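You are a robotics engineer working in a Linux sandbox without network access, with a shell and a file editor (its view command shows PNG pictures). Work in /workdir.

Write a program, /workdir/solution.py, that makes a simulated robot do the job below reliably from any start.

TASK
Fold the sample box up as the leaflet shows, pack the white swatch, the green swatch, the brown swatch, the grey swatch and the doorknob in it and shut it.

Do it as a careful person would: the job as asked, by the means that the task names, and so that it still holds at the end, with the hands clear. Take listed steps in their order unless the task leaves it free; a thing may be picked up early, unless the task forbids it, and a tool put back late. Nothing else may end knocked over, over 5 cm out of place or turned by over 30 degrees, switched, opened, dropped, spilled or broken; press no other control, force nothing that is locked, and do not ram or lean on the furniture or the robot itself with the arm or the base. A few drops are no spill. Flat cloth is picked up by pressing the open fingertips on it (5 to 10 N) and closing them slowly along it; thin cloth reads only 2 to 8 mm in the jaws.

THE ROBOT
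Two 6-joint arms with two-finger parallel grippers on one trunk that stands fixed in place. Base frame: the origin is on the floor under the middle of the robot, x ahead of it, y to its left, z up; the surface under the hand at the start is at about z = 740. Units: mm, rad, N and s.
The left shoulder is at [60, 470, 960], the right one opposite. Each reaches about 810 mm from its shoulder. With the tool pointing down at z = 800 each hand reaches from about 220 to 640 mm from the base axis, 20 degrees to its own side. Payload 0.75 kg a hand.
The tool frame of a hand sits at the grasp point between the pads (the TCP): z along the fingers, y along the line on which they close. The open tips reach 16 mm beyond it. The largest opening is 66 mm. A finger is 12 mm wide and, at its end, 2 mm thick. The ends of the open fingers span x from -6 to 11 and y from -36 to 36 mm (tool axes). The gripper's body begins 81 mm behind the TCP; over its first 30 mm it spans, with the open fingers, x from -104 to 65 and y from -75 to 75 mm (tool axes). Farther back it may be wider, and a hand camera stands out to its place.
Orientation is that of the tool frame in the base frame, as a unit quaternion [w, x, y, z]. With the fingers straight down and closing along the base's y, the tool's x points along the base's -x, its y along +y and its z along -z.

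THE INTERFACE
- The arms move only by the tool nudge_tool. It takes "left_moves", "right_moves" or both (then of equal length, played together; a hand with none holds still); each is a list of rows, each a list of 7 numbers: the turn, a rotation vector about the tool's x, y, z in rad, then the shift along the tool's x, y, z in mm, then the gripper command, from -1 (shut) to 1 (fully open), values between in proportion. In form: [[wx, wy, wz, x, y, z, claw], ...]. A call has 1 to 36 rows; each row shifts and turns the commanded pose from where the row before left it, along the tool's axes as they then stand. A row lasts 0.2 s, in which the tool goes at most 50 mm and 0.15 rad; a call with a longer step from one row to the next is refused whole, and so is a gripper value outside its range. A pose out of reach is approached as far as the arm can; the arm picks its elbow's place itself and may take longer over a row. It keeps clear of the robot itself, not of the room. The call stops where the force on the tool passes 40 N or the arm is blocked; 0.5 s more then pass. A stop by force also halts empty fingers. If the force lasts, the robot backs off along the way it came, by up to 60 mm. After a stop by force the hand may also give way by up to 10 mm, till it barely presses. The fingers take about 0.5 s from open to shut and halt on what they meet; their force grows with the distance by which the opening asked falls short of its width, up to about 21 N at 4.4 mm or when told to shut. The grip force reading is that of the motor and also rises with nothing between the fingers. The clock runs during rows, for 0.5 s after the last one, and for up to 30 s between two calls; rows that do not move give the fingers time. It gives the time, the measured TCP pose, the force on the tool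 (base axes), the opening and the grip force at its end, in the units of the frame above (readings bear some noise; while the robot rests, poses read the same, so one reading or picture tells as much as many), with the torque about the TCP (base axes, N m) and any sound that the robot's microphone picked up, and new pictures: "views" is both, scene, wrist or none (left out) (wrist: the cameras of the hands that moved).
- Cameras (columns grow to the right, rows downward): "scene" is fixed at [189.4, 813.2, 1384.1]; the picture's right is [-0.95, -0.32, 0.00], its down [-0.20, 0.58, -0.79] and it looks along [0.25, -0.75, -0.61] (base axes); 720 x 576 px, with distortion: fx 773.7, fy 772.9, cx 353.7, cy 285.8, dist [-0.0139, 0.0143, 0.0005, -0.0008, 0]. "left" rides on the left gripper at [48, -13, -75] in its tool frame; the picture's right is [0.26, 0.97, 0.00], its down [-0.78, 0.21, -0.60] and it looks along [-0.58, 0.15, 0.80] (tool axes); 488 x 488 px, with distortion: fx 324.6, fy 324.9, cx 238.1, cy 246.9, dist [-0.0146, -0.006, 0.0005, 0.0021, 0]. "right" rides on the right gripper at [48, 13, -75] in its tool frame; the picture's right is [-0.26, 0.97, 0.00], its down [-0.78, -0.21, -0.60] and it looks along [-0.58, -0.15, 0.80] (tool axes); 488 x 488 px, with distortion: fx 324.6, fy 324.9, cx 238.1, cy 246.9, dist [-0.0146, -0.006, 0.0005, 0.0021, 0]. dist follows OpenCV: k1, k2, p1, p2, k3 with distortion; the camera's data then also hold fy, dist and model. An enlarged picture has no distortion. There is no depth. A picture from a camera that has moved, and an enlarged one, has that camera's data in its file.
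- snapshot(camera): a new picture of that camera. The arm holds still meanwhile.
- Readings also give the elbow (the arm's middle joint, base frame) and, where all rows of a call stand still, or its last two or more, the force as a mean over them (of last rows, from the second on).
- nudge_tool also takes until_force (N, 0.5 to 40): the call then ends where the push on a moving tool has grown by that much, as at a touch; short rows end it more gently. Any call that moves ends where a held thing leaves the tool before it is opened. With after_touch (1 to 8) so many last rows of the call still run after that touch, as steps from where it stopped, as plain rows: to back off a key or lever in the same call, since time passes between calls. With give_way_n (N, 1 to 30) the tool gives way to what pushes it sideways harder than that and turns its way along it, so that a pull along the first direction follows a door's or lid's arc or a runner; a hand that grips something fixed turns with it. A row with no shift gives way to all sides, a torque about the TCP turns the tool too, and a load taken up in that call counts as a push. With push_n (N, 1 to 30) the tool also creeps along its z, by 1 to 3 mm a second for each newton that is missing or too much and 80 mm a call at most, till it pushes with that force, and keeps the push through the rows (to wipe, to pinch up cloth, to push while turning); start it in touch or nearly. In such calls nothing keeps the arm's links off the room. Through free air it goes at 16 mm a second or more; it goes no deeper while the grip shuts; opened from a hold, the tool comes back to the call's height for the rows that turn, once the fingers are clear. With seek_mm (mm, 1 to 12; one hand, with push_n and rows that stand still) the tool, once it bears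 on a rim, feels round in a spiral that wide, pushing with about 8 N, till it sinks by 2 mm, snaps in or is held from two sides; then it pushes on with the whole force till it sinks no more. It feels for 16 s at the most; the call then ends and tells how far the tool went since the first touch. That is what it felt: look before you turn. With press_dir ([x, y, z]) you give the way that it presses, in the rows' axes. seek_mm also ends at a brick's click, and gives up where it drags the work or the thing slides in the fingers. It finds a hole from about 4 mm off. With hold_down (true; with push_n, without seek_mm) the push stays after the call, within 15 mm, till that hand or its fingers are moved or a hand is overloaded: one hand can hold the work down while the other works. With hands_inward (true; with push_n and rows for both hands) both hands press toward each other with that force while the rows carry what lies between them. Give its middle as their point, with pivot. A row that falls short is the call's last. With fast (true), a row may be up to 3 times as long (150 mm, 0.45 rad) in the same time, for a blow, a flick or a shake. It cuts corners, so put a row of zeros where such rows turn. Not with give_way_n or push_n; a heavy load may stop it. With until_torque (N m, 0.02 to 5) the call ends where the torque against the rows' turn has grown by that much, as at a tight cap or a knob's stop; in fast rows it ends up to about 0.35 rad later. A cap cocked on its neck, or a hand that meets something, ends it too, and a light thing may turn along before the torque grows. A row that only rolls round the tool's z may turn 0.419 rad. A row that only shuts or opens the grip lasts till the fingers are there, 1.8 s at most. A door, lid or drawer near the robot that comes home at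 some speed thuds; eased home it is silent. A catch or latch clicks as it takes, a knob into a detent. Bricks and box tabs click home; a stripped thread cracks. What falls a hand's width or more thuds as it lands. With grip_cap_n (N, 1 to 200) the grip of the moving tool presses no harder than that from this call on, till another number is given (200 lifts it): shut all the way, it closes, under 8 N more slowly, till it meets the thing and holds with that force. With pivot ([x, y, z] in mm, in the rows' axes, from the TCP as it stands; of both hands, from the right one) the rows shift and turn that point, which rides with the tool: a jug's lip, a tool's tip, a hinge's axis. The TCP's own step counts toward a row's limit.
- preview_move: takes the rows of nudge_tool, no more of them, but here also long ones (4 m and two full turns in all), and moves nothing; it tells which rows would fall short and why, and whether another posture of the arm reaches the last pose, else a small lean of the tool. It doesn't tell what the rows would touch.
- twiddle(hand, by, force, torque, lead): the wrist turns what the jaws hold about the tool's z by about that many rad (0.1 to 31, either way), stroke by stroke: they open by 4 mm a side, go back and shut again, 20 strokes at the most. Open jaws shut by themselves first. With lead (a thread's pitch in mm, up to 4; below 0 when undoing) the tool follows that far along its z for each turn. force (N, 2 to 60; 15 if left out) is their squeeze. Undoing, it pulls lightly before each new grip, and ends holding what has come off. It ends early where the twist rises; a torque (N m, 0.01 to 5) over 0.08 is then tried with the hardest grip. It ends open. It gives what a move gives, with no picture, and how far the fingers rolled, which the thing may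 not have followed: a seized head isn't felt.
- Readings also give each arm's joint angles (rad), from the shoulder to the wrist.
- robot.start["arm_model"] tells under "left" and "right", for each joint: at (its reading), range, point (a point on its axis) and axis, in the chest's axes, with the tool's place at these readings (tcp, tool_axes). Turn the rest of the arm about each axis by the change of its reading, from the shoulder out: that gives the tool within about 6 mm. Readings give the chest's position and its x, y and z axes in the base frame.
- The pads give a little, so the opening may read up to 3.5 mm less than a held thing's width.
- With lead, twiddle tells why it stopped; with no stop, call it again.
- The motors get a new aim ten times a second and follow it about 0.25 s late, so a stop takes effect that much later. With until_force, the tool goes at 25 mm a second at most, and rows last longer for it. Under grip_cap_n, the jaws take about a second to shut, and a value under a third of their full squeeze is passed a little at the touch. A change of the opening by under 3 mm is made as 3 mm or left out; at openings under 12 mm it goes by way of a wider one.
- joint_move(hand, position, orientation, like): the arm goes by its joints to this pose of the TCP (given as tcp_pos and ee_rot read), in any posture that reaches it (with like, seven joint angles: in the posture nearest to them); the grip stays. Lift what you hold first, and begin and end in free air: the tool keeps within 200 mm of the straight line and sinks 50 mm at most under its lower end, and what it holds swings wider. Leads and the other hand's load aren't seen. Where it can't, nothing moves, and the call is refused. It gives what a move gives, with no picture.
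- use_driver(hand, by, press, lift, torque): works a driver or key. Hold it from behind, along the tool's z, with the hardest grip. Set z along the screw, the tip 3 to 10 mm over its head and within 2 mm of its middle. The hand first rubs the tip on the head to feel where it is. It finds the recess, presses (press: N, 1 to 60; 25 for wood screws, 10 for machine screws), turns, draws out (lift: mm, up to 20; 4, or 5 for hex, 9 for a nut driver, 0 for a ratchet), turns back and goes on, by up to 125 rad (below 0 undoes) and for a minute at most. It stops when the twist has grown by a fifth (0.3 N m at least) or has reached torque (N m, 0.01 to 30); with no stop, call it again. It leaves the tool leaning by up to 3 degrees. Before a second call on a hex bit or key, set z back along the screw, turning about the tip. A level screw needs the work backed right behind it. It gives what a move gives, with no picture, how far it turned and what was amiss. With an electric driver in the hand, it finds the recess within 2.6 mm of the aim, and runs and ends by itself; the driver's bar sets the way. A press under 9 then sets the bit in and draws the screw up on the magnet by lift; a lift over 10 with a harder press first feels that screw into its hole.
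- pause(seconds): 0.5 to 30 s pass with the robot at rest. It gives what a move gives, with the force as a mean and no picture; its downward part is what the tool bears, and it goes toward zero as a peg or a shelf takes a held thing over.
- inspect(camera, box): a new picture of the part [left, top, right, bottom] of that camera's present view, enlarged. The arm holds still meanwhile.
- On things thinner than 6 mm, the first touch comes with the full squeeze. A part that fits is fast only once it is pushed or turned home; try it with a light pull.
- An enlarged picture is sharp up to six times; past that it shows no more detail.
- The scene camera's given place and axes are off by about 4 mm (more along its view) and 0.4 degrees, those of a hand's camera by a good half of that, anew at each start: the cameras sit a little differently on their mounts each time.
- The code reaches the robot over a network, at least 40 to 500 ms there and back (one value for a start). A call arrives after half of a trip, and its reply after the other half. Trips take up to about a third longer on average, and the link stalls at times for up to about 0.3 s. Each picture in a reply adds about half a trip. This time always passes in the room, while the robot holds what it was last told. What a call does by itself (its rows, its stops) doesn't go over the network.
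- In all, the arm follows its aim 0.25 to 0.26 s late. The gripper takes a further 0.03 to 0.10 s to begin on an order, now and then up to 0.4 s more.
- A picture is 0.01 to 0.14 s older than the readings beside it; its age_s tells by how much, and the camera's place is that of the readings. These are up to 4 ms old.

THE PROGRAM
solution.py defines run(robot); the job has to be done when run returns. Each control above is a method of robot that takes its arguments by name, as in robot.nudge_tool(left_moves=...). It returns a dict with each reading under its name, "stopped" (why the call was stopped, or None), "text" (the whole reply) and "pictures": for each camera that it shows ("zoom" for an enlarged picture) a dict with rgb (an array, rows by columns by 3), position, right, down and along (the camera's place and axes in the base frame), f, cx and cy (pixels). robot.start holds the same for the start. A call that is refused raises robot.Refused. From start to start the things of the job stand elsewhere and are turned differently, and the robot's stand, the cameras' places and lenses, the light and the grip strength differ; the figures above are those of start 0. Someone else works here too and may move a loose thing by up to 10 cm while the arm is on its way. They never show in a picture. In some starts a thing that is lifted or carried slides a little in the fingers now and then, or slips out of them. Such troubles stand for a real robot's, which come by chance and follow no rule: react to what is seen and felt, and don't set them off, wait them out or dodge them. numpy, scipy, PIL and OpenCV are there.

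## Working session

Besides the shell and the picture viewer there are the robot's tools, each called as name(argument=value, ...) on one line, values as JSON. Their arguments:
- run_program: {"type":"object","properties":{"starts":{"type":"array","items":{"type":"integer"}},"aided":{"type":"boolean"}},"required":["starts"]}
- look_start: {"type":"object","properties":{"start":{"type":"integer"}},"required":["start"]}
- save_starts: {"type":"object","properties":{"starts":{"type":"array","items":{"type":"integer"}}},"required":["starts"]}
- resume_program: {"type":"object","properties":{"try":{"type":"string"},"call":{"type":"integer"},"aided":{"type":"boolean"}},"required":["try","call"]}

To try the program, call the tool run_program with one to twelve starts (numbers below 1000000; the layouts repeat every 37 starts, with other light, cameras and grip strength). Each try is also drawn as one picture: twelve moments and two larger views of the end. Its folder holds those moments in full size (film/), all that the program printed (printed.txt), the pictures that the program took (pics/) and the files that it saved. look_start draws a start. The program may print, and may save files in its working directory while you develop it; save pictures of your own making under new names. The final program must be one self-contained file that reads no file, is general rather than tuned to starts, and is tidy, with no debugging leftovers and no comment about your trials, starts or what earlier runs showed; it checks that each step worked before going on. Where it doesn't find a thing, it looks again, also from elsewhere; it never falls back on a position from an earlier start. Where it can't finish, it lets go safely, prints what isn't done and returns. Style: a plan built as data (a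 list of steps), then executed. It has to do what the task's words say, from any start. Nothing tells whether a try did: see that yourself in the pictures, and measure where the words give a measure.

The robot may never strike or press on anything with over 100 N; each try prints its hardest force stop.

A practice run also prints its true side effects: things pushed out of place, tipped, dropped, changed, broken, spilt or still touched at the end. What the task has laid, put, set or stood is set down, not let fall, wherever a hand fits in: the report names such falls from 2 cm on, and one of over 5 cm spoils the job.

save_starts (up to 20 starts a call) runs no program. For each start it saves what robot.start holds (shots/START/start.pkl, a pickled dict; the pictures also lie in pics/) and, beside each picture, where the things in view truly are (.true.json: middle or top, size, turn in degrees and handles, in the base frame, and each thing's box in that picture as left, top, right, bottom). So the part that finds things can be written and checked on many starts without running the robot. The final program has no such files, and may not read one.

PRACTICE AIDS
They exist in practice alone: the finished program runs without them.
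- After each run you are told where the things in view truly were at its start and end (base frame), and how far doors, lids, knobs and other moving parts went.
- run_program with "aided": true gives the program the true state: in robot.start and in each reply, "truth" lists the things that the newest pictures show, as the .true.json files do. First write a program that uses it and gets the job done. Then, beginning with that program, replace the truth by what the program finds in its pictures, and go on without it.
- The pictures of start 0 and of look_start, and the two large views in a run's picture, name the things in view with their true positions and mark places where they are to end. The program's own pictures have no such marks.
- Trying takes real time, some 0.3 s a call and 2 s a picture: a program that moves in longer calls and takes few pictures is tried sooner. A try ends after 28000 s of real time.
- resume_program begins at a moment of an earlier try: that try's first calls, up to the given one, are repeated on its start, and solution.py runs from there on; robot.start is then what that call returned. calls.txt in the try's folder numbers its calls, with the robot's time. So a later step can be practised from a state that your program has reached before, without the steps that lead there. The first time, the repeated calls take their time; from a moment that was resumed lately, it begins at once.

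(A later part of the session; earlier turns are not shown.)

```bash
cd /workdir && cat dev3.py dev2.py vis.py mont.py dry.py
```

```text
from dev2 import *
RAD={'near side':51,'far side':51,'near wing':42.5,'far wing':42.5,'tuck':42.7,'top':56.9}
def profile(n,th):
    """outer face of the flap in the crease's frame: root and end (y, z)"""
    if n=='top': o=rx(th/2*D)@[0,6.8,0]; r=50.1
    else: o=np.zeros(3); r=RAD[n]
    return (o+rx(th*D)@[0,0,-1.5])[1:],(o+rx(th*D)@[0,r,-1.5])[1:]
def stroke2(n,d,th0,th1,a0,amax):
    rel=lambda p,al:(rx(-al*D)@[0,p[0]+d,p[1]-1.5])[1:]
    h=max(0,rel(profile(n,th0)[1],a0)[1]); out=[]
    for th in np.linspace(th0,th1,max(2,int((th1-th0)/6)+1)):
        A,E=profile(n,th); e=rel(E,0); al=np.clip(np.arctan2(e[1],e[0])/D-np.arcsin(min(1,h/np.hypot(*e)))/D,a0,amax)
        if th0>45: al=max(al,a0+(amax-a0)*min(1,(th-th0)/35))
        a,e=rel(A,al),rel(E,al); w=e[0]-e[1]*np.tan(5*D)
        if a[1]<0<e[1]: w=max(w,a[0]+(e[0]-a[0])*-a[1]/(e[1]-a[1]))
        out.append((al,w,th))
    return out
def crease(s,h,n,spots,top,goal,amax=45,betas=(0,6,-6,12,-12)):
    arm=s.arm[h]; H0=lambda:s.crease(n)
    def depth(th): return min(66-profile(n,th)[1][0]-(4.5 if n=='top' else 6.5 if th<20 else 4),11+40*(th>5),(.8 if top<160 else .88)*RAD[n])
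    def path(k,d):
        P=[s.jaws(H0(),a,k[1],k[2],[k[0],-d,1.5],-w/2) for a,w in((-2.6,66),(10,66),(20,66),(33,66),(amax,50),(amax,0))]
        return [up(P[0],50)]+P
    _,m,A,k=s.best(h,[(i*.3+abs(beta)*.5,path((x,beta,sx),9),(x,beta,sx)) for i,x in enumerate(spots) for beta in betas for sx in(1,-1)],s.claim[OTHER[h]])
    x,beta,sx=k; P=path(k,depth(angle(s,n))); s.travel(grip=1,views='wrist',**{h:P[0]}); s.sync()
    rad=(P[1][:3,3]-SHOULDER[h])*[1,1,0]; back=max(0,unit(rad)@H0()[:3,1])
    print('crease',n,m,k,'reach %.0f back %.1f'%(np.linalg.norm(rad),back))
    press=24+5*back; bias=3+5*back
    def seat():
        T=inv(H)@arm.true(); p=tf(T,[5.5*sx*np.sign(beta),sx*s.r[h+'_width']/2,15.5]); return p,np.arctan2(-sx*T[2,1],-sx*T[1,1])/D
    def at(H,al,w): return s.jaws(H,al,beta,sx,[x,-d,1],-w/2)
    for i in range(7):
        th0=angle(s,n); H=H0(); d=depth(th0); a0=np.interp(th0,[1,4,12,40],[-2.6,-2.2,0,3])
        s.land(h,at(H,a0,66),22)
        p,al=seat(); H=H@pose(p=[p[0]-x,p[1]+d,p[2]-1]); dd=-p[1]
        th1,cap,over,wait=(25+23*(n=='top'),7,8,3) if th0<5 else (th0+50,7,8,3) if th0<26 else (120,12,4,1) if th0<50 else (top,200,0,5)
        S=stroke2(n,dd,th0,th1,a0,amax); F=lambda th:DOWN*(press-4*(th1>100))-H[:3,1]*bias if th0<50 else DOWN*np.interp(th,[90,150],[17,22])
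        s.move(hold=3,step=3,opt=dict(grip_cap_n=cap),**{h:[W(at(H,*S[0][:2]),G(S[0][1]-over),DOWN*20,rows=2)]}); w0=s.r[h+'_width']
        s.move(step=7,hold=2,**{h:[W(at(H,al,w),G(w-over),F(th)) for al,w,th in S[1:]]}); p,al=seat(); w1=s.r[h+'_width']; fz=np.array(s.r[h+'_ft_force'])@H[:3,:3]
        s.take(s.robot.pause(seconds=wait)); a2=angle_now(s,n); g=s.r[h+'_finger_force']; H=H@pose(p=[0,p[1]+d,0]); b0=s.boxes[-1][:2]
        s.move(step=8,**{h:[W(at(H,al,min(66,w1+25)),G(w1+25),DOWN*10),W(at(H,3,66),1,DOWN*10)]}); s.leave(h,15,views='wrist'); s.sync(); th0=angle(s,n)
        print('  %d d%.0f: shut w%.0f/%.0f up w%.0f/%.0f al%.0f tip%s f%s g%.0f th %.0f set %.0f'%(th1,dd,w0,S[0][1],w1,S[-1][1],al,p[1:],fz[1:].round(),g,a2,th0),s.boxes[-1][:2]-b0,s.ang.get('top') if n=='top' else '')
        if th0>=goal: break
    s.move(**{h:up(arm.goal(),65)}); s.rep('done')
def roll2(s,h,holdspots,zt=28):
    def path(sx):
        H=s.crease('front'); f=lambda y,z:H[:3,:3]@[0,y,z]
        def key(y,z,al,w,F=(0,0)): return W(s.jaws(H,al,0,sx,[0,y,z],w/2),G(w),f(*F))
        def arc(V,s1,z,F):
            L=rx(90*D)@([0,51.2,0]+rx(V/2*D)@[0,6.8,0]+rx(V*D)@[0,s1,-1.5]); d=np.array([0,1.5,z])-L
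            return key(1.5,z,min(0,np.arctan2(d[2],d[1])/D),np.linalg.norm(d),F)
        return [[key(68,60,-45,66),key(68,8,-45,66),key(68,-.5,-45,66,(0,-5))],[key(45,-.5,-45,66,(-5,-4))],[key(28,10,-45,66,(-5,0))],[key(12,22,-45,62,(-5,1))],[key(1.5,zt,-42,56,(-7,0))],
                [arc(105,33,zt,(-6,-3))],[arc(120,33,zt,(-4,-6))],[arc(135,34,25,(-2,-7))],[arc(150,36,22,(0,-6))],[arc(165,38,18,(0,-4))],[arc(178,40,14,(0,-2))]]
    _,m,A,sx=s.best(h,[(0,[w.T for p in path(sx) for w in p],sx) for sx in(1,-1)],s.claim[OTHER[h]],50); print('roll',m,sx)
    s.hold(OTHER[h],holdspots,np.vstack([A,s.body(h)]),22)
    s.travel(grip=1,views='wrist',**{h:up(path(sx)[0][0].T,20)}); s.sync(); P=path(sx)
    for p in P: s.move(step=7,views='both',opt=dict(grip_cap_n=200),**{h:p}); s.rep(' roll %s'%tf(inv(s.B)@p[-1].T,[0,0,15.5]).round(),h)
    s.move(hold=3,views='both',**{h:W(None,-1,rows=3)}); s.rep(' squeezed',h); s.take(s.robot.pause(seconds=3)); s.rep(' held')
    s.move(views='both',**{h:[W(None,.2,rows=3),up(P[-1][-1].T,80)]}); s.sync(); s.rep(' set')

def lift(s,h,holdspots,phi=78):
    def path(sx):
        P=[]
        for t in np.linspace(0,1,8):
            a=dict(s.ang); a['front']=s.ang['front']+(phi-s.ang['front'])*t; a['top']-=10*t
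            E=frames(s.B,a)['inner']@HINGE['inner']; P.append(tip(aim(-E[:3,1],E[:3,0]*sx),tf(E,[0,26,0])))
        return P
    _,m,A,sx=s.best(h,[(0,[path(sx)[0]@pose(p=[0,0,-45])]+path(sx),sx) for sx in(1,-1)],s.claim[OTHER[h]],30); print('front lift',m,sx)
    s.hold(OTHER[h],holdspots,np.vstack([A,s.body(h)]),22)
    s.travel(grip=.3,views='wrist',**{h:path(sx)[0]@pose(p=[0,0,-45])}); s.sync(); P=path(sx)
    s.move(step=15,free=True,**{h:P[0]}); s.move(hold=2,opt=dict(grip_cap_n=200),**{h:W(None,-1,rows=3)}); s.rep(' pinched',h)
    s.move(step=10,**{h:P[1:]}); s.rep(' turned',h); s.take(s.robot.pause(seconds=5))
    s.move(step=12,views='wrist',**{h:[P[-2],P[-3],P[-4],W(None,.3,rows=3),W(P[-4]@pose(p=[0,0,-45]),step=25),up(P[-4]@pose(p=[0,0,-45]),30)]}); s.sync(); s.rep(' set')
def roll3(s,h,zt=36):
    def path(sx):
        H=s.crease('front'); f=lambda y,z:H[:3,:3]@[0,y,z]
        def key(y,z,al,w,F=(0,0)): return W(s.jaws(H,al,0,sx,[0,y,z],w/2),G(w),f(*F))
        def arc(F,V,s1,s2,f):
            T=min(88,V-15); L=rx(F*D)@([0,51.2,0]+rx(T*D)@[0,6.8,0]+rx(V*D)@[0,s1,-1.5]); Tr=rx(F*D)@[0,s2,-1.5]; d=Tr-L
            return key(*Tr[1:],min(0,np.arctan2(d[2],d[1])/D),np.linalg.norm(d),f)
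        p=rx(s.ang['front']*D)@[0,zt,-6]
        return [[key(p[1]+45,p[2]+32,-55,66),key(*p[1:],-55,66)],[key(*(rx(62*D)@[0,zt,-1.5])[1:],-55,66,(-3,2))],[key(*(rx(80*D)@[0,zt,-1.5])[1:],-55,66,(-4,1))],
                [arc(84,85,30,zt,(-5,-1))],[arc(88,100,32,zt-2,(-5,-4))],[arc(90,115,33,30,(-4,-6))],[arc(90,130,34,26,(-3,-8))],[arc(90,145,35,22,(-1,-8))],[arc(90,160,37,18,(0,-6))],[arc(90,178,40,14,(0,-2))]]
    _,m,A,sx=s.best(h,[(0,[w.T for p in path(sx) for w in p],sx) for sx in(1,-1)],s.claim[OTHER[h]],50); print('roll',m,sx)
    s.travel(grip=1,views='wrist',**{h:up(path(sx)[0][0].T,20)}); s.sync(); P=path(sx)
    for p in P: s.move(step=7,views='both',opt=dict(grip_cap_n=200),**{h:p}); s.rep(' roll %s'%tf(inv(s.B)@p[-1].T,[0,0,15.5]).round(),h)
    s.move(hold=3,views='both',**{h:W(None,-1,rows=3)}); s.rep(' squeezed',h); s.take(s.robot.pause(seconds=3)); s.rep(' held')
    s.move(views='both',**{h:[W(None,.2,rows=3),up(P[-1][-1].T,80)]}); s.sync(); s.rep(' set')
def brace_w(n,d,th,al):
    y,z=(rx(-al*D)@[0,profile(n,th)[1][0]+d,profile(n,th)[1][1]-1.5])[1:]; return y-z*np.tan(5*D)
def brace(s,h,n,avoid,spots,th=89,d=35):
    arm=s.arm[h]
    def path(k):
        P=[s.jaws(s.crease(n),k[3],k[1],k[2],[k[0],-d,1.5],-w/2) for w in (66,brace_w(n,d,90,k[3]))]
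        return [up(P[0],70)]+P
    _,m,A,k=s.best(h,[(i*.3+abs(beta)*.1+al*.1,path((x,beta,sx,al)),(x,beta,sx,al)) for i,x in enumerate(spots) for beta in (0,10,-10,20,-20,30,-30) for sx in(1,-1) for al in (6,15,25)],avoid,60,(n,))
    print('brace',n,m,k); x,beta,sx,al=k; s.claim[h]=A
    s.travel(grip=1,views='wrist',**{h:path(k)[0]}); s.sync(); H=s.crease(n); s.land(h,path(k)[1],20)
    p=tf(inv(H)@arm.true(),[5.5*sx*np.sign(beta),sx*33,15.5]); s.braced=(H@pose(p=[p[0]-x,p[1]+d,p[2]-1]),k,d,-p[1],n); tighten(s,h,th)
def tighten(s,h,th):
    H,(x,beta,sx,al),d,dd,n=s.braced; w=brace_w(n,dd,th,al)
    s.move(step=3,views='wrist',opt=dict(grip_cap_n=200),**{h:W(s.jaws(H,al,beta,sx,[x,-d,1],-w/2),G(w+1.5),DOWN*20)}); s.rep(' braced w%.0f'%w,h)
def unbrace(s,h):
    H,(x,beta,sx,al),d,dd,n=s.braced
    s.move(step=5,**{h:W(s.jaws(H,al,beta,sx,[x,-d,1],-33),1,DOWN*12)}); s.leave(h,80); s.claim[h]=None
def fork_path(s,sx,x=0,zt=38):
    H=s.crease('front'); f=lambda y,z:H[:3,:3]@[0,y,z]
    def key(y,z,al,w,F=(0,0)): return W(s.jaws(H,al,0,sx,[x,y,z],w/2),G(w),f(*F))
    def arc(F,V,s1,s2,f):
        T=min(88,V-8); L=rx(F*D)@([0,51.2,0]+rx(T*D)@[0,6.8,0]+rx(V*D)@[0,s1,-1.5]); Tr=rx(F*D)@[0,s2,-1.5]; d=Tr-L
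        return key(*Tr[1:],min(0,np.arctan2(d[2],d[1])/D),np.linalg.norm(d),f)
    p=rx(s.ang['front']*D)@[0,40,-17]; p[2]=max(p[2],6)
    return [[key(p[1]+35,p[2]+45,-52,66),key(p[1]+35,p[2]+15,-52,66),key(*p[1:],-52,66)],[key(*(rx(62*D)@[0,zt,-1.5])[1:],-55,66,(-3,1)),key(*(rx(80*D)@[0,zt,-1.5])[1:],-58,66,(-6,0)),key(1,zt,-58,66,(-8,0))],
            [arc(90,60,28,zt,(-8,0))],[arc(90,68,30,zt-2,(-7,-12))],
            [arc(90,95,32,zt-4,(-6,-6))],[arc(90,115,33,30,(-5,-8))],[arc(90,130,34,26,(-4,-9))],[arc(90,145,35,22,(-2,-9))],[arc(90,160,37,18,(0,-7))],[arc(90,178,40,14,(0,-2))]]
def lift_path(s,sx,x=0,phi=72):
    P=[]
    for t in np.linspace(0,1,8):
        a=dict(s.ang); a['front']=s.ang['front']+(phi-s.ang['front'])*t; a['top']-=5*t
        E=frames(s.B,a)['inner']@HINGE['inner']; P.append(tip(aim(-E[:3,1],E[:3,0]*sx),tf(E,[x,26,0])))
    return [P[0]@pose(p=[0,0,-45])]+P
def front1(s,h='left'):
    _,m,A,k=s.best(h,[(0,lift_path(s,sx,x),(sx,x)) for sx in(1,-1) for x in (-30,)],None,30); print('lift',m,k)
    brace(s,OTHER[h],'far side',np.vstack([A,s.body(h)]),(20,35,0))
    s.travel(grip=.3,views='wrist',**{h:lift_path(s,*k)[0]}); s.sync(); P=lift_path(s,*k)[1:]
    s.move(step=15,free=True,**{h:P[0]}); s.move(hold=2,opt=dict(grip_cap_n=200),**{h:W(None,-1,rows=3)}); s.rep(' pinched',h)
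    s.move(step=10,**{h:P[1:]}); s.rep(' turned',h); s.take(s.robot.pause(seconds=5))
    s.move(step=12,views='wrist',**{h:[P[-2],P[-3],P[-4],W(None,.3,rows=3),W(P[-4]@pose(p=[0,0,-45]),step=25),up(P[-4]@pose(p=[0,0,-45]),30)]}); s.sync(); s.rep(' set')
def front2(s,h='left'):
    _,m,A,sx=s.best(h,[(0,[w.T for p in fork_path(s,sx) for w in p],sx) for sx in(1,-1)],s.claim[OTHER[h]],50); print('fork',m,sx); s.claim[h]=A
    s.travel(grip=1,views='wrist',**{h:up(fork_path(s,sx)[0][0].T,20)}); s.sync(); s.P=fork_path(s,sx)
    for p in s.P[:4]: s.move(step=7,views='both',opt=dict(grip_cap_n=200),**{h:p}); s.rep(' fork %s'%tf(inv(s.B)@p[-1].T,[0,0,15.5]).round(),h)
    tighten(s,OTHER[h],92)
def front3(s,h='left'):
    unbrace(s,OTHER[h]); s.rep(' alone',h); brace(s,OTHER[h],'near side',s.claim[h],(-20,-35,0),92); s.rep(' both',h)
def front4(s,h='left'):
    for p in s.P[4:]: s.move(step=7,views='both',**{h:p}); s.rep(' fork %s'%tf(inv(s.B)@p[-1].T,[0,0,15.5]).round(),h)
    s.move(hold=3,views='both',**{h:W(None,-1,rows=3)}); s.rep(' squeezed',h); s.take(s.robot.pause(seconds=3)); s.rep(' held')
def front5(s,h='left'):
    s.move(views='both',**{h:[W(None,.2,rows=3),up(s.P[-1][-1].T,80)]}); s.sync(); s.rep(' set')
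from dev import *
import dev
G=lambda w:float(np.clip(w/33-1,-1,1))
FLAP={'near side':(51,8.5),'far side':(51,8.5),'near wing':(42.5,11),'far wing':(42.5,11),'tuck':(42.7,11),'top':(53.5,6.5)}
def angle(s,n): return s.ang.get(n,0)+(s.ang.get('inner',0) if n=='top' else 0)
def stroke(r,d,th0,th1,a0,amax):
    end=lambda th:(rx(th*D)@[0,r,-1.5]+[0,d,-1.5])[1:]
    h=max(0,(rx(-a0*D)@[0,*end(th0)])[2]); out=[]
    for th in np.linspace(th0,th1,max(2,int((th1-th0)/6)+1)):
        E=end(th); al=np.clip(np.arctan2(E[1],E[0])/D-np.arcsin(min(1,h/np.hypot(*E)))/D,a0,amax)
        _,y,z=rx(-al*D)@[0,*E]; out.append((al,y-z*np.tan(5*D),th))
    return out
def fold(s,h,n,spots,amax=46,betas=(0,6,-6,12,-12),goal=72):
    r,d=FLAP[n]; arm=s.arm[h]; crease=lambda:s.crease(n)@pose(p=[0,3.4*(n=='top'),0])
    def path(k):
        P=[s.jaws(crease(),a,k[1],k[2],[k[0],-d,1.5],-w/2) for a,w in((-2.6,66),(10,66),(20,66),(33,66),(amax,50),(amax,0))]
        return [up(P[0],50)]+P
    _,m,A,k=s.best(h,[(i*.3+abs(beta)*.5,path((x,beta,sx)),(x,beta,sx)) for i,x in enumerate(spots) for beta in betas for sx in(1,-1)],s.claim[OTHER[h]])
    x,beta,sx=k; P=path(k); s.travel(grip=1,views='wrist',**{h:P[0]}); s.sync(); P=path(k); H=crease()
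    rad=(P[1][:3,3]-SHOULDER[h])*[1,1,0]; back=max(0,unit(rad)@H[:3,1])
    print('fold',n,m,k,'reach %.0f back %.1f'%(np.linalg.norm(rad),back))
    press=24+5*back; bias=3+5*back; s.land(h,P[1],22); th0=angle(s,n); a0=-2.6
    def seat():
        T=inv(H)@arm.true(); p=tf(T,[5.5*sx*np.sign(beta),sx*s.r[h+'_width']/2,15.5]); return p,np.arctan2(-sx*T[2,1],-sx*T[1,1])/D
    def at(H,al,w): return s.jaws(H,al,beta,sx,[x,-d,1],-w/2)
    for i in range(6):
        if i: s.leave(h,15); s.sync(); H=crease(); s.land(h,at(H,a0,66),22)
        p,al=seat(); H=H@pose(p=[p[0]-x,p[1]+d,p[2]-1]); dd=-tf(inv(crease())@H,[x,-d,0])[1]
        th1,cap,over,wait=(25+23*(n=='top'),7,8,1) if th0<5 else (th0+50,7,8,1) if th0<18 else (131,12,4,5)
        S=stroke(r,dd,th0,th1,a0,amax); fb=DOWN*(press-4*(th1>100))-H[:3,1]*bias
        s.move(hold=3,step=3,opt=dict(grip_cap_n=cap),**{h:[W(at(H,*S[0][:2]),G(S[0][1]-over),DOWN*22,rows=2)]}); w0=s.r[h+'_width']
        s.move(step=7,hold=2,**{h:[W(at(H,al,w),G(w-over),fb) for al,w,th in S[1:]]}); p,al=seat(); w1=s.r[h+'_width']; fz=np.array(s.r[h+'_ft_force'])@H[:3,:3]
        s.take(s.robot.pause(seconds=wait)); a2=angle_now(s,n); g=s.r[h+'_finger_force']; H=H@pose(p=[0,p[1]+d,0])
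        a0=np.interp(.55*(a2-13),[4,12],[-2.2,0])
        s.move(step=8,views='wrist',**{h:[W(at(H,al,min(66,w1+25)),G(w1+25),DOWN*10),W(at(H,a0,66),1,DOWN*10)]}); s.sync(); th0=angle(s,n)
        print('  %d d%.0f: shut w%.0f/%.0f up w%.0f/%.0f al%.0f tip%s f%s g%.0f th %.0f set %.0f'%(th1,dd,w0,S[0][1],w1,S[-1][1],al,p[1:],fz[1:].round(),g,a2,th0))
        if th0>goal: break
    s.leave(h,70); s.rep('done')
def angle_now(s,n):
    a=truth(s.r['truth'])[1]; return a.get(n,np.nan)+(a.get('inner',0) if n=='top' else 0)
def probe(s,h,n,spots,trials):
    r,d=FLAP[n]; arm=s.arm[h]; crease=lambda:s.crease(n)@pose(p=[0,3.4*(n=='top'),0])
    def path(k):
        P=[s.jaws(crease(),a,k[1],k[2],[k[0],-d,1.5],-w/2) for a,w in((-2.6,66),(20,66),(46,50),(46,0))]
        return [up(P[0],30)]+P
    _,m,A,k=s.best(h,[(i*.3,path((x,0,sx)),(x,0,sx)) for i,x in enumerate(spots) for sx in(1,-1)],None); x,beta,sx=k
    s.travel(grip=1,views='wrist',**{h:up(path(k)[0],30)})
    for cap,bias,press in trials:
        s.sync(); d=FLAP[n][1]; P=path(k); H=crease(); s.land(h,P[1],press); f=np.array([0,0,-press])
        def seat():
            T=inv(H)@arm.true(); p=tf(T,[0,sx*s.r[h+'_width']/2,15.5]); return p,np.arctan2(-sx*T[2,1],-sx*T[1,1])/D
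        def at(H,al,w): return s.jaws(H,al,beta,sx,[x,-d,1],-w/2)
        def say(t): p,al=seat(); print('  %s w%.1f g%.0f al%.1f tip%s f%s m%.2f th%.1f box%s'%(t,s.r[h+'_width'],s.r[h+'_finger_force'],al,p[1:],(np.array(s.r[h+'_ft_force'])@H[:3,:3]).round(),np.array(s.r[h+'_moment'])@H[:3,0],angle_now(s,n),truth(s.r['truth'])[0][:2]))
        print(cap,bias,press); say('land'); p,al=seat(); H=H@pose(p=[p[0]-x,0,p[2]-1]); d=-p[1]; fb=f-H[:3,1]*bias
        S=stroke(r,d,0,13,-2.6,46)
        s.move(hold=3,step=3,opt=dict(grip_cap_n=cap),**{h:[W(at(H,*S[0][:2]),G(S[0][1]-10),fb,rows=2)]}); say('shut')
        for al,w,th in S[1:]: s.move(step=6,**{h:W(at(H,al,w),G(w-10),fb)}); say('up')
        s.move(step=8,**{h:[W(at(H,S[-1][0],66),1,f)]}); s.leave(h,20)
def probe2(s,h,n,x,sx,trials):
    r,d=FLAP[n]; arm=s.arm[h]; crease=lambda:s.crease(n)@pose(p=[0,3.4*(n=='top'),0])
    first=lambda a:s.jaws(crease(),a,0,sx,[x,-FLAP[n][1],1.5],-33)
    if arm.goal()[2,3]<850: s.leave(h,120)
    s.travel(grip=1,views='wrist',**{h:up(first(-2.6),120)}); print(n,h,'sx',sx)
    for cap,bias,press,a0,over in trials:
        s.sync(); b0=s.boxes[-1][:2]; H=crease(); s.land(h,first(a0),press); f=np.array([0,0,-press]); out=[]
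        def seat():
            T=inv(H)@arm.true(); p=tf(T,[0,sx*s.r[h+'_width']/2,15.5]); return p,np.arctan2(-sx*T[2,1],-sx*T[1,1])/D
        def at(H,al,w): return s.jaws(H,al,0,sx,[x,-d,1],-w/2)
        def say(): p,al=seat(); out.append('w%.1f g%.0f al%.1f z%.1f th%.1f'%(s.r[h+'_width'],s.r[h+'_finger_force'],al,p[2],angle_now(s,n)))
        p,al=seat(); H=H@pose(p=[p[0]-x,0,p[2]-1]); d=-p[1]; fb=f-H[:3,1]*bias
        S=stroke(r,d,0,13,-2.6,46); g=G(S[0][1]-over)
        s.move(hold=3,step=3,opt=dict(grip_cap_n=cap),**{h:[W(at(H,a0,S[0][1]),g,fb,rows=2)]}); say()
        s.move(step=6,**{h:[W(at(H,al,w),g,fb) for al,w,th in S[1:]]}); say()
        s.move(step=8,**{h:[W(at(H,S[-1][0],66),1,f)]}); s.leave(h,20)
        print((cap,bias,press,a0,over),'d%.1f'%d,' | '.join(out),truth(s.r['truth'])[0][:2]-b0)

def ear2(s,h,n,holdspots,upto=130,wait=5):
    side=PANELS[n][0]; a=s.arm[h]
    def path(sx,ths):
        H=frames(s.B,{side:89})[side]@HINGE[n]; o=np.sign(H[2,0]); P=[]
        for th in ths:
            E=H@pose(rx(th*D)); P.append(tip(aim(DOWN,E[:3,1]*sx),tf(E,[o*(106.5+13),42,0])))
        return P
    ths=np.linspace(0,upto,12)
    _,m,A,sx=s.best(h,[(0,[up(path(sx,[0])[0],60)]+path(sx,ths),sx) for sx in(1,-1)],s.claim[OTHER[h]],30); print('ear',n,m,sx)
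    if s.claim[OTHER[h]] is None: s.hold(OTHER[h],holdspots,np.vstack([A,s.body(h)]),16)
    s.travel(grip=.3,views='wrist',**{h:up(path(sx,[0])[0],60)}); s.sync(); P=path(sx,ths)
    s.move(step=15,free=True,**{h:P[0]}); s.move(hold=2,opt=dict(grip_cap_n=200),**{h:W(None,-1,rows=3)}); s.rep(' pinched',h)
    s.move(step=10,**{h:P[1:]}); s.rep(' turned',h); s.take(s.robot.pause(seconds=wait))
    back=path(sx,np.linspace(upto,82,5))
    s.move(step=12,views='wrist',**{h:back[1:]+[W(None,-.3,rows=3),W(up(back[-1],65),step=25)]}); s.sync(); s.rep(' set')
def front_lift(s,h,phi=72):
    def path(sx):
        P=[]
        for t in np.linspace(0,1,8):
            a=dict(s.ang); a['front']=s.ang['front']+(phi-s.ang['front'])*t; a['top']-=10*t; a['inner']-=10*t
            E=frames(s.B,a)['inner']@HINGE['inner']; P.append(tip(aim(-E[:3,1],E[:3,0]*sx),tf(E,[0,22,0])))
        return P
    _,m,A,sx=s.best(h,[(0,[up(path(sx)[0],50)]+path(sx),sx) for sx in(1,-1)],s.claim[OTHER[h]],30); print('front lift',m,sx)
    s.hold(OTHER[h],[(0,-60),(0,-45),(0,-75)],np.vstack([A,s.body(h)]),22)
    s.travel(grip=.3,views='wrist',**{h:up(path(sx)[0],50)}); s.sync(); P=path(sx)
    s.move(step=15,free=True,**{h:P[0]}); s.move(hold=2,opt=dict(grip_cap_n=200),**{h:W(None,-1,rows=3)}); s.rep(' pinched',h)
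    s.move(step=10,**{h:P[1:]}); s.rep(' turned',h); s.take(s.robot.pause(seconds=5))
    s.move(step=12,views='wrist',**{h:[P[-2],P[-3],W(None,.3,rows=3),W(P[-3]@pose(p=[0,0,-45]),step=25),up(P[-3]@pose(p=[0,0,-45]),40)]}); s.sync(); s.rep(' set')
def fork(s,h,holdspots):
    def path(sx):
        H=s.crease('front'); p0=s.ang['front']+3; T0,V0=s.ang['top'],s.ang['top']+s.ang['inner']
        def touch(phi,V,s1,s2):
            t=T0+(90-T0)*(V-V0)/(180-V0)*(V>V0)
            return rx(phi*D)@([0,51.2,0]+rx(t*D)@[0,6.8,0]+rx(V*D)@[0,s1,-1.5]),rx(phi*D)@[0,s2,-1.5]
        def key(phi,V,s1,s2,al=None,w=None):
            L,Tr=touch(phi,V,s1,s2); d=Tr-L
            if al is None: al,w=np.arctan2(d[2],d[1])/D,np.linalg.norm(d)
            return W(s.jaws(H,al,0,sx,L,-w/2),G(w))
        s2=next(x for x in range(32,48) if x==47 or (lambda L,Tr:np.arctan2(*(Tr-L)[:0:-1]))(*touch(p0,125,27,x))>-56*D)
        L,Tr=touch(p0,125,27,s2); al=np.arctan2(*(Tr-L)[:0:-1])/D; w=np.linalg.norm(Tr-L); print('  s2 %d al %.0f w %.0f'%(s2,al,w))
        return [[key(p0,V,27,0,al,w+12) for V in np.linspace(V0-30,125,6)]+[key(p0,125,27,s2)],
            [key(p0+(92-p0)*t,125,27+4*t,s2+(35-s2)*t) for t in np.linspace(0,1,7)[1:]],[key(92,140,34,28),key(92,155,37,20)],[key(91,176,40,13)]]
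    _,m,A,sx=s.best(h,[(0,[w.T for p in path(sx) for w in p],sx) for sx in(1,-1)],s.claim[OTHER[h]],50); print('fork',m,sx)
    s.hold(OTHER[h],holdspots,np.vstack([A,s.body(h)]),22)
    s.travel(grip=path(sx)[0][0].grip,views='wrist',**{h:up(path(sx)[0][0].T,20)}); s.sync(); P=path(sx)
    for p in P: s.move(step=7,views='both',**{h:p}); s.rep(' fork',h)
    s.move(hold=3,views='both',opt=dict(grip_cap_n=200),**{h:W(None,-1,rows=3)}); s.rep(' squeezed',h); s.take(s.robot.pause(seconds=3)); s.rep(' held')
    s.move(views='both',**{h:[W(None,.2,rows=3),up(P[-1][-1].T,80)]}); s.sync(); s.rep(' set')
def roll(s,h,holdspots,zt=26):
    def path(sx):
        H=s.crease('front'); f=lambda y,z:H[:3,:3]@[0,y,z]
        def key(y,z,al,w,F=(0,0)): return W(s.jaws(H,al,0,sx,[0,y,z],w/2),G(w),f(*F))
        def arc(V,s1,z,F):
            t=np.interp(V,[90,180],[20,80]); L=rx(90*D)@([0,51.2,0]+rx(t*D)@[0,6.8,0]+rx(V*D)@[0,s1,-1.5]); d=np.array([0,1.5,z])-L
            return key(1.5,z,min(0,np.arctan2(d[2],d[1])/D),np.linalg.norm(d),F)
        c=rx(s.ang['front']*D)@[0,55,-1.5]; y0=c[1]-(c[2]-14)+8
        return [[key(y0+45,59,-45,66),key(y0,14,-45,66)],[key(14,20,-45,66,(-4,1))],[key(1.5,zt,-42,66,(-7,0))],[arc(100,40,zt,(-5,-3))],[arc(120,40,zt,(-3,-5))],[arc(140,40,22,(0,-5))],[arc(160,40,18,(0,-4))],[arc(178,40,14,(0,-2))]]
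    _,m,A,sx=s.best(h,[(0,[w.T for p in path(sx) for w in p],sx) for sx in(1,-1)],s.claim[OTHER[h]],50); print('roll',m,sx)
    s.hold(OTHER[h],holdspots,np.vstack([A,s.body(h)]),22)
    s.travel(grip=1,views='wrist',**{h:up(path(sx)[0][0].T,20)}); s.sync(); P=path(sx)
    for p in P: s.move(step=7,views='both',**{h:p}); s.rep(' roll %s'%tf(inv(s.B)@p[-1].T,[0,0,15.5]).round(),h)
    s.move(hold=3,views='both',opt=dict(grip_cap_n=200),**{h:W(None,-1,rows=3)}); s.rep(' squeezed',h); s.take(s.robot.pause(seconds=3)); s.rep(' held')
    s.move(views='both',**{h:[W(None,.2,rows=3),up(P[-1][-1].T,80)]}); s.sync(); s.rep(' set')
def bend(s,h,n,spots,targets,al=42,wait=5):
    r=FLAP[n][0]; d=r*.8; arm=s.arm[h]; crease=lambda:s.crease(n)
    def width(th): t=(180-th)*D; return (d*np.sin(t)+1.5)/np.sin(t+al*D)
    def path(k):
        P=[s.jaws(crease(),a,k[1],k[2],[k[0],-d,1.5],-w/2) for a,w in((3,66),(20,66),(al,66),(al,10))]
        return [up(P[0],60)]+P
    _,m,A,k=s.best(h,[(i*.3+abs(beta)*.5,path((x,beta,sx)),(x,beta,sx)) for i,x in enumerate(spots) for beta in (0,6,-6) for sx in(1,-1)],s.claim[OTHER[h]])
    x,beta,sx=k; P=path(k); s.travel(grip=1,views='wrist',**{h:P[0]}); s.sync(); P=path(k); H=crease(); print('bend',n,m,k)
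    s.land(h,P[1],20)
    def seat():
        T=inv(H)@arm.true(); p=tf(T,[5.5*sx*np.sign(beta),sx*s.r[h+'_width']/2,15.5]); return p,np.arctan2(-sx*T[2,1],-sx*T[1,1])/D
    def at(H,a,w): return s.jaws(H,a,beta,sx,[x,-d,1],-w/2)
    p,_=seat(); H=H@pose(p=[p[0]-x,p[1]+d,p[2]-1]); print(' landed',p)
    s.move(step=8,opt=dict(grip_cap_n=200),**{h:[W(at(H,a,66),1,DOWN*18) for a in np.linspace(10,al,4)]})
    for th in targets:
        s.move(step=4,hold=2,views='both',**{h:[W(at(H,al,width(t)),G(width(t)-2),DOWN*(16+(t-90)*.12)) for t in np.linspace(100,th,4)]}); p,a=seat()
        f=np.array(s.r[h+'_ft_force'])@H[:3,:3]; w=s.r[h+'_width']; g=s.r[h+'_finger_force']
        s.take(s.robot.pause(seconds=wait)); a2=angle_now(s,n)
        s.move(step=6,views='wrist',**{h:[W(at(H,al,66),1,DOWN*14),W(at(H,10,66),1,DOWN*14)]}); s.sync()
        print('  to %d: w%.1f/%.1f g%.0f al%.0f tip%s f%s th %.0f set %.0f'%(th,w,width(th),g,a,p[1:],f[1:].round(),a2,s.ang[n]))
        if th!=targets[-1]: s.move(step=8,**{h:W(at(H,al,66),1,DOWN*16)})
    s.leave(h,80); s.rep('done')
from kin import *
HALF=[(0,199.6),(42,199.6),(44,202.7),(74,202.7),(76,199.6),(100.8,199.6),(103.8,142.8),(109.7,142.8),(109.7,149.3),(145.6,149.3),(155.5,129.5),(155.5,88.2),(157.5,88.2),
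(157.5,-88.2),(155.5,-88.2),(155.5,-127),(146,-147),(110,-147),(110,-149.5),(122.7,-158.3),(135.3,-176.2),(144.5,-195),(144.5,-293),(102,-308),(102,-315.3),(96,-315.3),(85,-358),(0,-358)]
def outline(half=None):
    h=np.array(HALF if half is None else half,float); return np.vstack([h,(h*[-1,1])[-2:0:-1]])
def samples(poly,step=5.,minlen=10):
    P=[];N=[];I=[]
    for i,(a,b) in enumerate(zip(poly,np.roll(poly,-1,0))):
        L=np.linalg.norm(b-a)
        if L<minlen: continue
        d=(b-a)/L; k=max(1,int((L-4)/step))
        for t in (np.arange(k)+.5)/k: P.append(a+d*(2+t*(L-4))); N.append([-d[1],d[0]]); I.append(i)
    return np.array(P),np.array(N),np.array(I)
def redness(p):
    a=cv2.GaussianBlur(p['rgb'].astype('f4'),(0,0),0.8)
    return (a[...,0]-a[...,1])/(a.sum(-1)+20)
def grab(im,xy): return cv2.remap(im,xy[...,0].astype('f4'),xy[...,1].astype('f4'),cv2.INTER_LINEAR,borderMode=cv2.BORDER_CONSTANT,borderValue=np.nan)
def edges(im,xy,n,rng):
    t=np.arange(-rng-6,rng+6.01,0.5); v=grab(im,xy[:,None]+n[:,None]*t[None,:,None])
    k=12
    ins=(v[:,:-2*k]+v[:,3:-2*k+3]+v[:,6:-2*k+6])/3; out=(v[:,2*k:]+v[:,2*k-3:-3]+v[:,2*k-6:-6])/3
    g=v[:,k-2:-k-2]-v[:,k+2:-k+2]
    sc=np.where((ins>0.018)&(out<-0.018),g,0); sc=np.nan_to_num(sc)
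    tt=t[k:-k]; j=np.argmax(sc*(1-0.4*np.abs(tt)/rng),1); i=np.arange(len(xy))
    jj=np.clip(j[:,None]+np.arange(-3,4),0,len(tt)-1); w=np.nan_to_num(g[i[:,None],jj]); w=np.maximum(w-0.5*w.max(1,keepdims=True),0)+1e-9
    return (tt[jj]*w).sum(1)/w.sum(1), sc[i,j]>0.015
def fit_cam(p,C,B,half=None):
    im=redness(p); P2,N2,I=samples(outline(half)); N=np.c_[N2,0*N2[:,0]]
    C=inv(B)@C
    for rng in [45,45,30,20,12,8,5,3,3,2]:
        facing=((C[:2,3]-P2)*N2).sum(1)>0
        P=np.c_[P2,np.where(facing,0,3.)]
        xy=project(p,C,P); d=project(p,C,P+np.c_[N2[:,1],-N2[:,0],0*N2[:,0]])-xy; n=np.c_[-d[:,1],d[:,0]]; n/=np.linalg.norm(n,axis=1,keepdims=True)+1e-9
        n*=np.sign(((project(p,C,P+N)-xy)*n).sum(1))[:,None]
        e,ok=edges(im,xy,n,rng); ok&=tf(inv(C),P)[:,2]>30
        if ok.sum()<15: return None
        J=np.stack([((project(p,C@pose(rv(x[:3]*1e-4),x[3:]*.01),P)-xy)*n).sum(1) for x in np.eye(6)],1)/([1e-4]*3+[.01]*3)
        x=np.zeros(6); prior=np.diag([1/.05**2]*3+[1/15.**2]*3)*(rng/3)**2*(1 if rng>4 else .05)
        for it in range(6):
            w=ok/(1+((e-J@x)/(rng/4))**2); H=J.T@(J*w[:,None]); x=np.linalg.solve(H+prior,J.T@(w*e))
        C=C@pose(rv(x[:3]),x[3:])
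    res=e-J@x
    return dict(P=P[ok],q=(xy+n*e[:,None])[ok],nn=n[ok],C=B@C,n=ok.sum(),rms=np.sqrt((res[ok]**2).mean()),H=H,res=res,ok=ok,I=I,xy=xy,mm=res/np.maximum(((project(p,C,P+N)-project(p,C,P))*n).sum(1),1e-3))
import cv2,numpy as np,glob,sys
# usage: mont.py run cols width names...
run=sys.argv[1]
if run=='last': run=sorted(glob.glob('runs/*'))[-1]
elif not run.startswith('runs'): run=sorted(glob.glob(f'runs/{run}*'))[-1]
cols=int(sys.argv[2]); W=int(sys.argv[3]); fs=[]
for n in sys.argv[4:]: fs+=sorted(glob.glob(f'{run}/pics/{n}.png') or glob.glob(f'{run}/film/{n}.png') or glob.glob(f'{run}/{n}.png'))
ims=[]
for f in fs:
    m=cv2.imread(f); k=W/m.shape[1]; m=cv2.resize(m,None,fx=k,fy=k,interpolation=cv2.INTER_AREA if k<1 else cv2.INTER_CUBIC)
    m=(255*(m/255.)**.8).astype('u1'); cv2.putText(m,f.split('/')[-1][:-4],(3,14),0,.5,(0,255,255),1); ims.append(m)
H=max(m.shape[0] for m in ims); ims=[np.pad(m,((0,H-m.shape[0]),(0,W-m.shape[1]),(0,0))) for m in ims]
while len(ims)%cols: ims.append(ims[0]*0)
cv2.imwrite('/tmp/a.png',np.vstack([np.hstack(ims[i:i+cols]) for i in range(0,len(ims),cols)]))
"""dry run of a step on a pickled Job with a perfect fake robot (reach check)"""
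from dev4 import *
def dry(pk,box=None,ang={}):
    g=pickle.load(open(pk,'rb'))
    if box is not None: g.boxes[-1]=np.array(box,float)
    g.ang.update(ang); g.r={'left_width':66,'right_width':66,'stopped':None}
    def move(step=30,views=None,hold=1,free=False,opt={},**paths):
        for h,p in paths.items():
            a=g.arm[h]
            for w in (p if isinstance(p,list) else [p]):
                T=w.T if isinstance(w,W) else w
                if T is not None:
                    A=a.goal()
                    for t in np.linspace(0,1,6)[1:]: a.at=a.motor(lerp(A,T,t),a.at)
                    a.q=a.at.copy()
    g.move=move; g.sync=lambda:None; g.rep=lambda *a,**k:None; g.take=lambda r:None
    class R:
        def pause(s,**k): pass
    g.robot=R(); return g
```

resume_program(try="047_start0", call=377, aided=true)

```text
start 0: the program crashed; ended at 977 s after 19 calls; force stops 0; side effects: none; picture: runs/048_start0/film.png
truly, at the start (base frame, mm): sample box middle [403.0, 48.0, 741.0], turned 162.0 degrees; white swatch middle [587.0, 275.0, 749.0], turned 50.0 degrees; sample box inside top [402.0, 47.0, 743.0], turned 162.0 degrees; green swatch middle [374.0, 354.0, 749.0], turned -99.0 degrees; brown swatch middle [550.0, 411.0, 749.0], turned 48.0 degrees; grey swatch middle [320.0, -428.0, 749.0], turned -66.0 degrees; doorknob middle [465.0, -490.0, 751.0], turned -36.0 degrees; sample box back wall middle [367.0, -63.0, 741.0], turned to -0.0 degrees (shut 90.0, open 0.0); sample box right front ear middle [313.0, 200.0, 741.0], turned to -0.0 degrees (shut 90.0, open 0.0); sample box lid middle [333.0, -170.0, 741.0], turned to 0.0 degrees (shut 90.0, open 0.0); sample box right side middle [277.0, 89.0,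 741.0], turned to 0.0 degrees (shut 90.0, open 0.0); sample box right back ear middle [241.0, -23.0, 741.0], turned to 0.0 degrees (shut 90.0, open 0.0); sample box right lid wing middle [216.0, -136.0, 741.0], turned to 0.0 degrees (shut 90.0, open 0.0); sample box front wall middle [439.0, 160.0, 741.0], turned to -0.0 degrees (shut 90.0, open 0.0); sample box wall top middle [447.0, 187.0, 741.0], turned to -0.0 degrees (shut 90.0, open 0.0); sample box inner wall middle [456.0, 214.0, 741.0], turned to -0.0 degrees (shut 90.0, open 0.0)
truly, at the end (base frame, mm): sample box middle [401.0, -2.0, 741.0], turned 179.0 degrees; white swatch middle [587.0, 275.0, 749.0], turned 50.0 degrees; sample box inside top [401.0, -3.0, 743.0], turned 179.0 degrees; green swatch middle [374.0, 354.0, 749.0], turned -99.0 degrees; brown swatch middle [550.0, 411.0, 749.0], turned 48.0 degrees; grey swatch middle [320.0, -428.0, 749.0], turned -66.0 degrees; doorknob middle [465.0, -490.0, 751.0], turned -36.0 degrees; sample box right lid wing middle [295.0, -208.0, 807.0], turned to 87.0 degrees (shut 90.0, open 0.0); sample box lid flap middle [398.0, -275.0, 852.0], turned to 97.1 degrees (shut 90.0, open 0.0); sample box lid middle [398.0, -217.0, 789.0], turned to 33.0 degrees (shut 90.0, open 0.0); sample box right back ear middle [320.0, -96.0, 767.0], turned to 75.4 degrees (shut 90.0, open 0.0); sample box back wall middle [399.0, -119.0, 742.0], turned to 0.0 degrees (shut 90.0, open 0.0); sample box left lid wing middle [501.0, -210.0, 807.0], turned to 88.0 degrees (shut 90.0, open 0.0); sample box right side middle [294.0, 0.0, 767.0], turned to 89.1 degrees (shut 90.0, open 0.0); sample box left back ear middle [479.0, -98.0, 767.0], turned to 74.3 degrees (shut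 90.0, open 0.0); sample box right front ear middle [324.0, 88.0, 767.0], turned to 89.6 degrees (shut 90.0, open 0.0)
truly, parts that move: sample box back wall turns from 90 (shut) to 0 (open) degrees: -0 at the start, -0.3 to -0 on the way, 0 at the end; sample box right front ear turns from 90 (shut) to 0 (open) degrees: -0 at the start, -0 to 89.6 on the way, 89.6 at the end; sample box lid turns from 90 (shut) to 0 (open) degrees: 0 at the start, 0 to 82 on the way, 33 at the end; sample box right side turns from 90 (shut) to 0 (open) degrees: 0 at the start, 0 to 89.2 on the way, 89.1 at the end; sample box right back ear turns from 90 (shut) to 0 (open) degrees: 0 at the start, 0 to 77.1 on the way, 75.4 at the end; sample box right lid wing turns from 90 (shut) to 0 (open) degrees: 0 at the start, 0 to 91.4 on the way, 87 at the end; sample box front wall turns from 90 (shut) to 0 (open) degrees: -0 at the start, -0 to 89.4 on the way, 89.4 at the end; sample box wall top turns from 90 (shut) to 0 (open) degrees: -0 at the start, -0 to 89.6 on the way, 89.6 at the end
shift (23, 44, 60, 99)
pinched [-107.   -0.   25.] w2 f[ 0 -1  3] box[415, 47, 742] y-3 t0 nS=89 nBE=75 T=90 F=89 fBE=74 fS=89 nW=91 LF=97
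moved [-119.  -56.   26.] w2 f[-6 11  1] box[401, -3, 742] y0 t0 nS=89 nBE=75 T=90 F=89 fBE=74 fS=89 nW=91 LF=97
shifted box[401, -3, 742] y0 t0 nS=89 nBE=75 T=90 F=89 fBE=74 fS=89 nW=91 LF=97
raise (2, 29, 60, 99) (-1, 55)
hold left (21, 34, 34, 9) [30.  40.   4.9]
held [29. 38.  3.] w0 f[-2  2 14] box[401, -3, 741] y0 t0 F=89 T=90 fS=89 nS=89 fBE=74 nBE=75 nW=91 LF=97
 pinched [-100. -270.   24.] w2 f[ 4 -1  0] box[401, -3, 741] y0 t0 I=90 nW=90 F=89 T=90 fS=89 LF=128 nS=89 fBE=74
 turned [-101.  -75.  174.] w2 f[-10 -25  -6] box[401, -1, 757] y0 t10 I=90 nW=88 F=89 T=90 fS=89 LF=136 L=82 nBE=76 nS=89
 set box[401, -2, 741] y-1 t0 I=90 F=89 T=90 fS=89 nFE=90 nS=89 fBE=74 nW=87
== step 22 done, call 396
Traceback (most recent call last):
  File "solution.py", line 4, in run
    play(robot,[0]*21+[
    ~~~~^^^^^^^^^^^^^^^
  File "/workdir/dev.py", line 152, in play
    steps[i](g); g.step=i+1; rb,r=g.robot,g.r; g.robot=g.r=None
    ~~~~~~~~^^^
  File "/workdir/dev4.py", line 60, in shut1
    _,m,A,sx=s.best(h,[(0,path(sx),sx) for sx in(1,-1)],None,0); print('shut',m,sx); P=path(sx)
             ~~~~~~^^^^^^^^^^^^^^^^^^^^^^^^^^^^^^^^^^^^^^^^^^^^
  File "/workdir/dev.py", line 38, in best
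    if not out: raise RuntimeError(h+' cannot reach')
                ^^^^^^^^^^^^^^^^^^^^^^^^^^^^^^^^^^^^^
RuntimeError: right cannot reach
```

View /workdir/runs/048_start0/film.png

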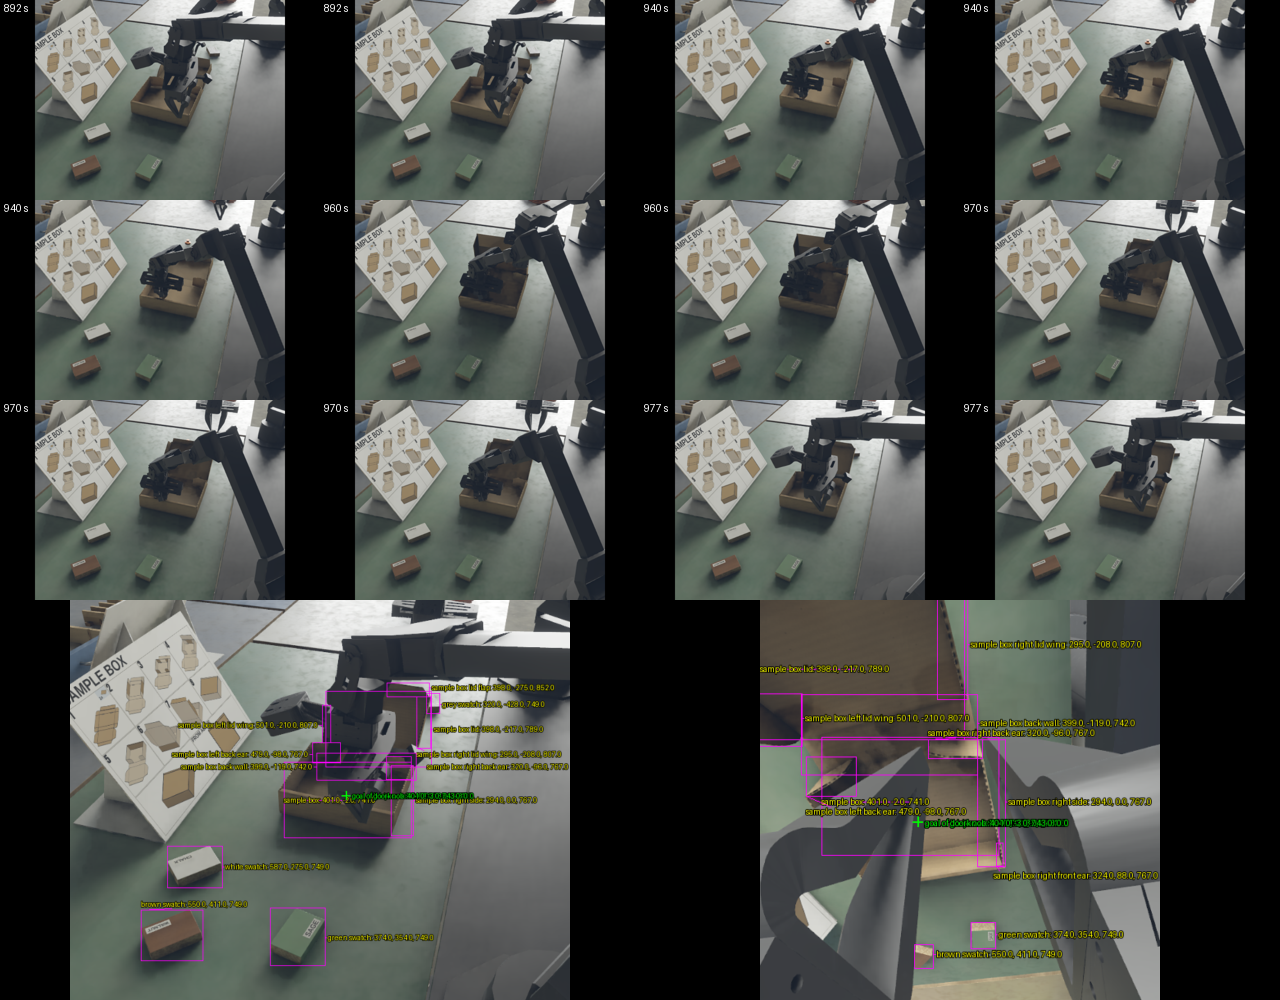

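```bash
cd /workdir && ls runs/048_start0/ runs/048_start0/pics | head -60; ls start0 start0/pics; cat start0/pics/000_scene.true.json 2>/dev/null | head -50
```

```text
runs/048_start0/:
calls.txt
film
film.png
pics
printed.txt
solution.py
st22.pkl

runs/048_start0/pics:
447_left.json
447_left.png
451_left.json
451_left.png
458_right.json
458_right.png
461_right.json
461_right.png
461_scene.json
461_scene.png
463_right.json
463_right.png
463_scene.json
463_scene.png
start0:
pics

start0/pics:
000_left.json
000_left.png
000_right.json
000_right.png
000_scene.json
000_scene.png
```

```bash
cd /workdir && tail -25 runs/048_start0/calls.txt | cut -c1-160; python3 mont.py 048 3 520 458_right 461_right 461_scene 463_right 463_scene 451_left; grep -h "front lift\|turned\|pinched\| set" runs/039*/printed.txt runs/040*/printed.txt | cut -c1-200 | head -20
```

```text
372 902.9 s nudge_tool
373 908.6 s nudge_tool
374 914.3 s pause
375 917.5 s nudge_tool
376 919.4 s nudge_tool
377 920.9 s nudge_tool
378 923.0 s nudge_tool
379 926.9 s nudge_tool
380 928.9 s nudge_tool
381 931.1 s nudge_tool
382 933.8 s nudge_tool
383 936.1 s nudge_tool
384 938.9 s nudge_tool
385 940.1 s nudge_tool
386 941.8 s nudge_tool
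387 943.3 s nudge_tool
388 944.7 s nudge_tool
389 951.2 s nudge_tool
390 953.0 s nudge_tool
391 954.7 s nudge_tool
392 960.4 s nudge_tool
393 966.2 s pause
394 970.5 s nudge_tool
395 972.9 s nudge_tool
396 977.4 s nudge_tool
 pinched [-31. 159.  29.] w2 f[-4  5  1] box[400, 75, 741] y0 t0 I=-0 fS=87 T=62 fBE=74 F=1 nFE=75 fFE=75 nBE=75
 turned [-32.  91.  71.] w2 f[-10  14   0] box[399, 73, 742] y1 t0 I=1 fS=86 T=63 fBE=74 F=64 nFE=81 fFE=86 nS=74
 set box[399, 73, 741] y0 t0 fS=86 fBE=74 I=1 T=57 fFE=81 nFE=76 F=35 nBE=75
 set box[396, 42, 742] y-1 t0 nS=84 nBE=75 I=-1 T=50 F=37 fFE=75 nFE=78 fS=74
 set box[400, 78, 742] y1 t0 nBE=75 nS=86 I=36 T=61 F=50 fFE=78 nFE=84 fS=79
```

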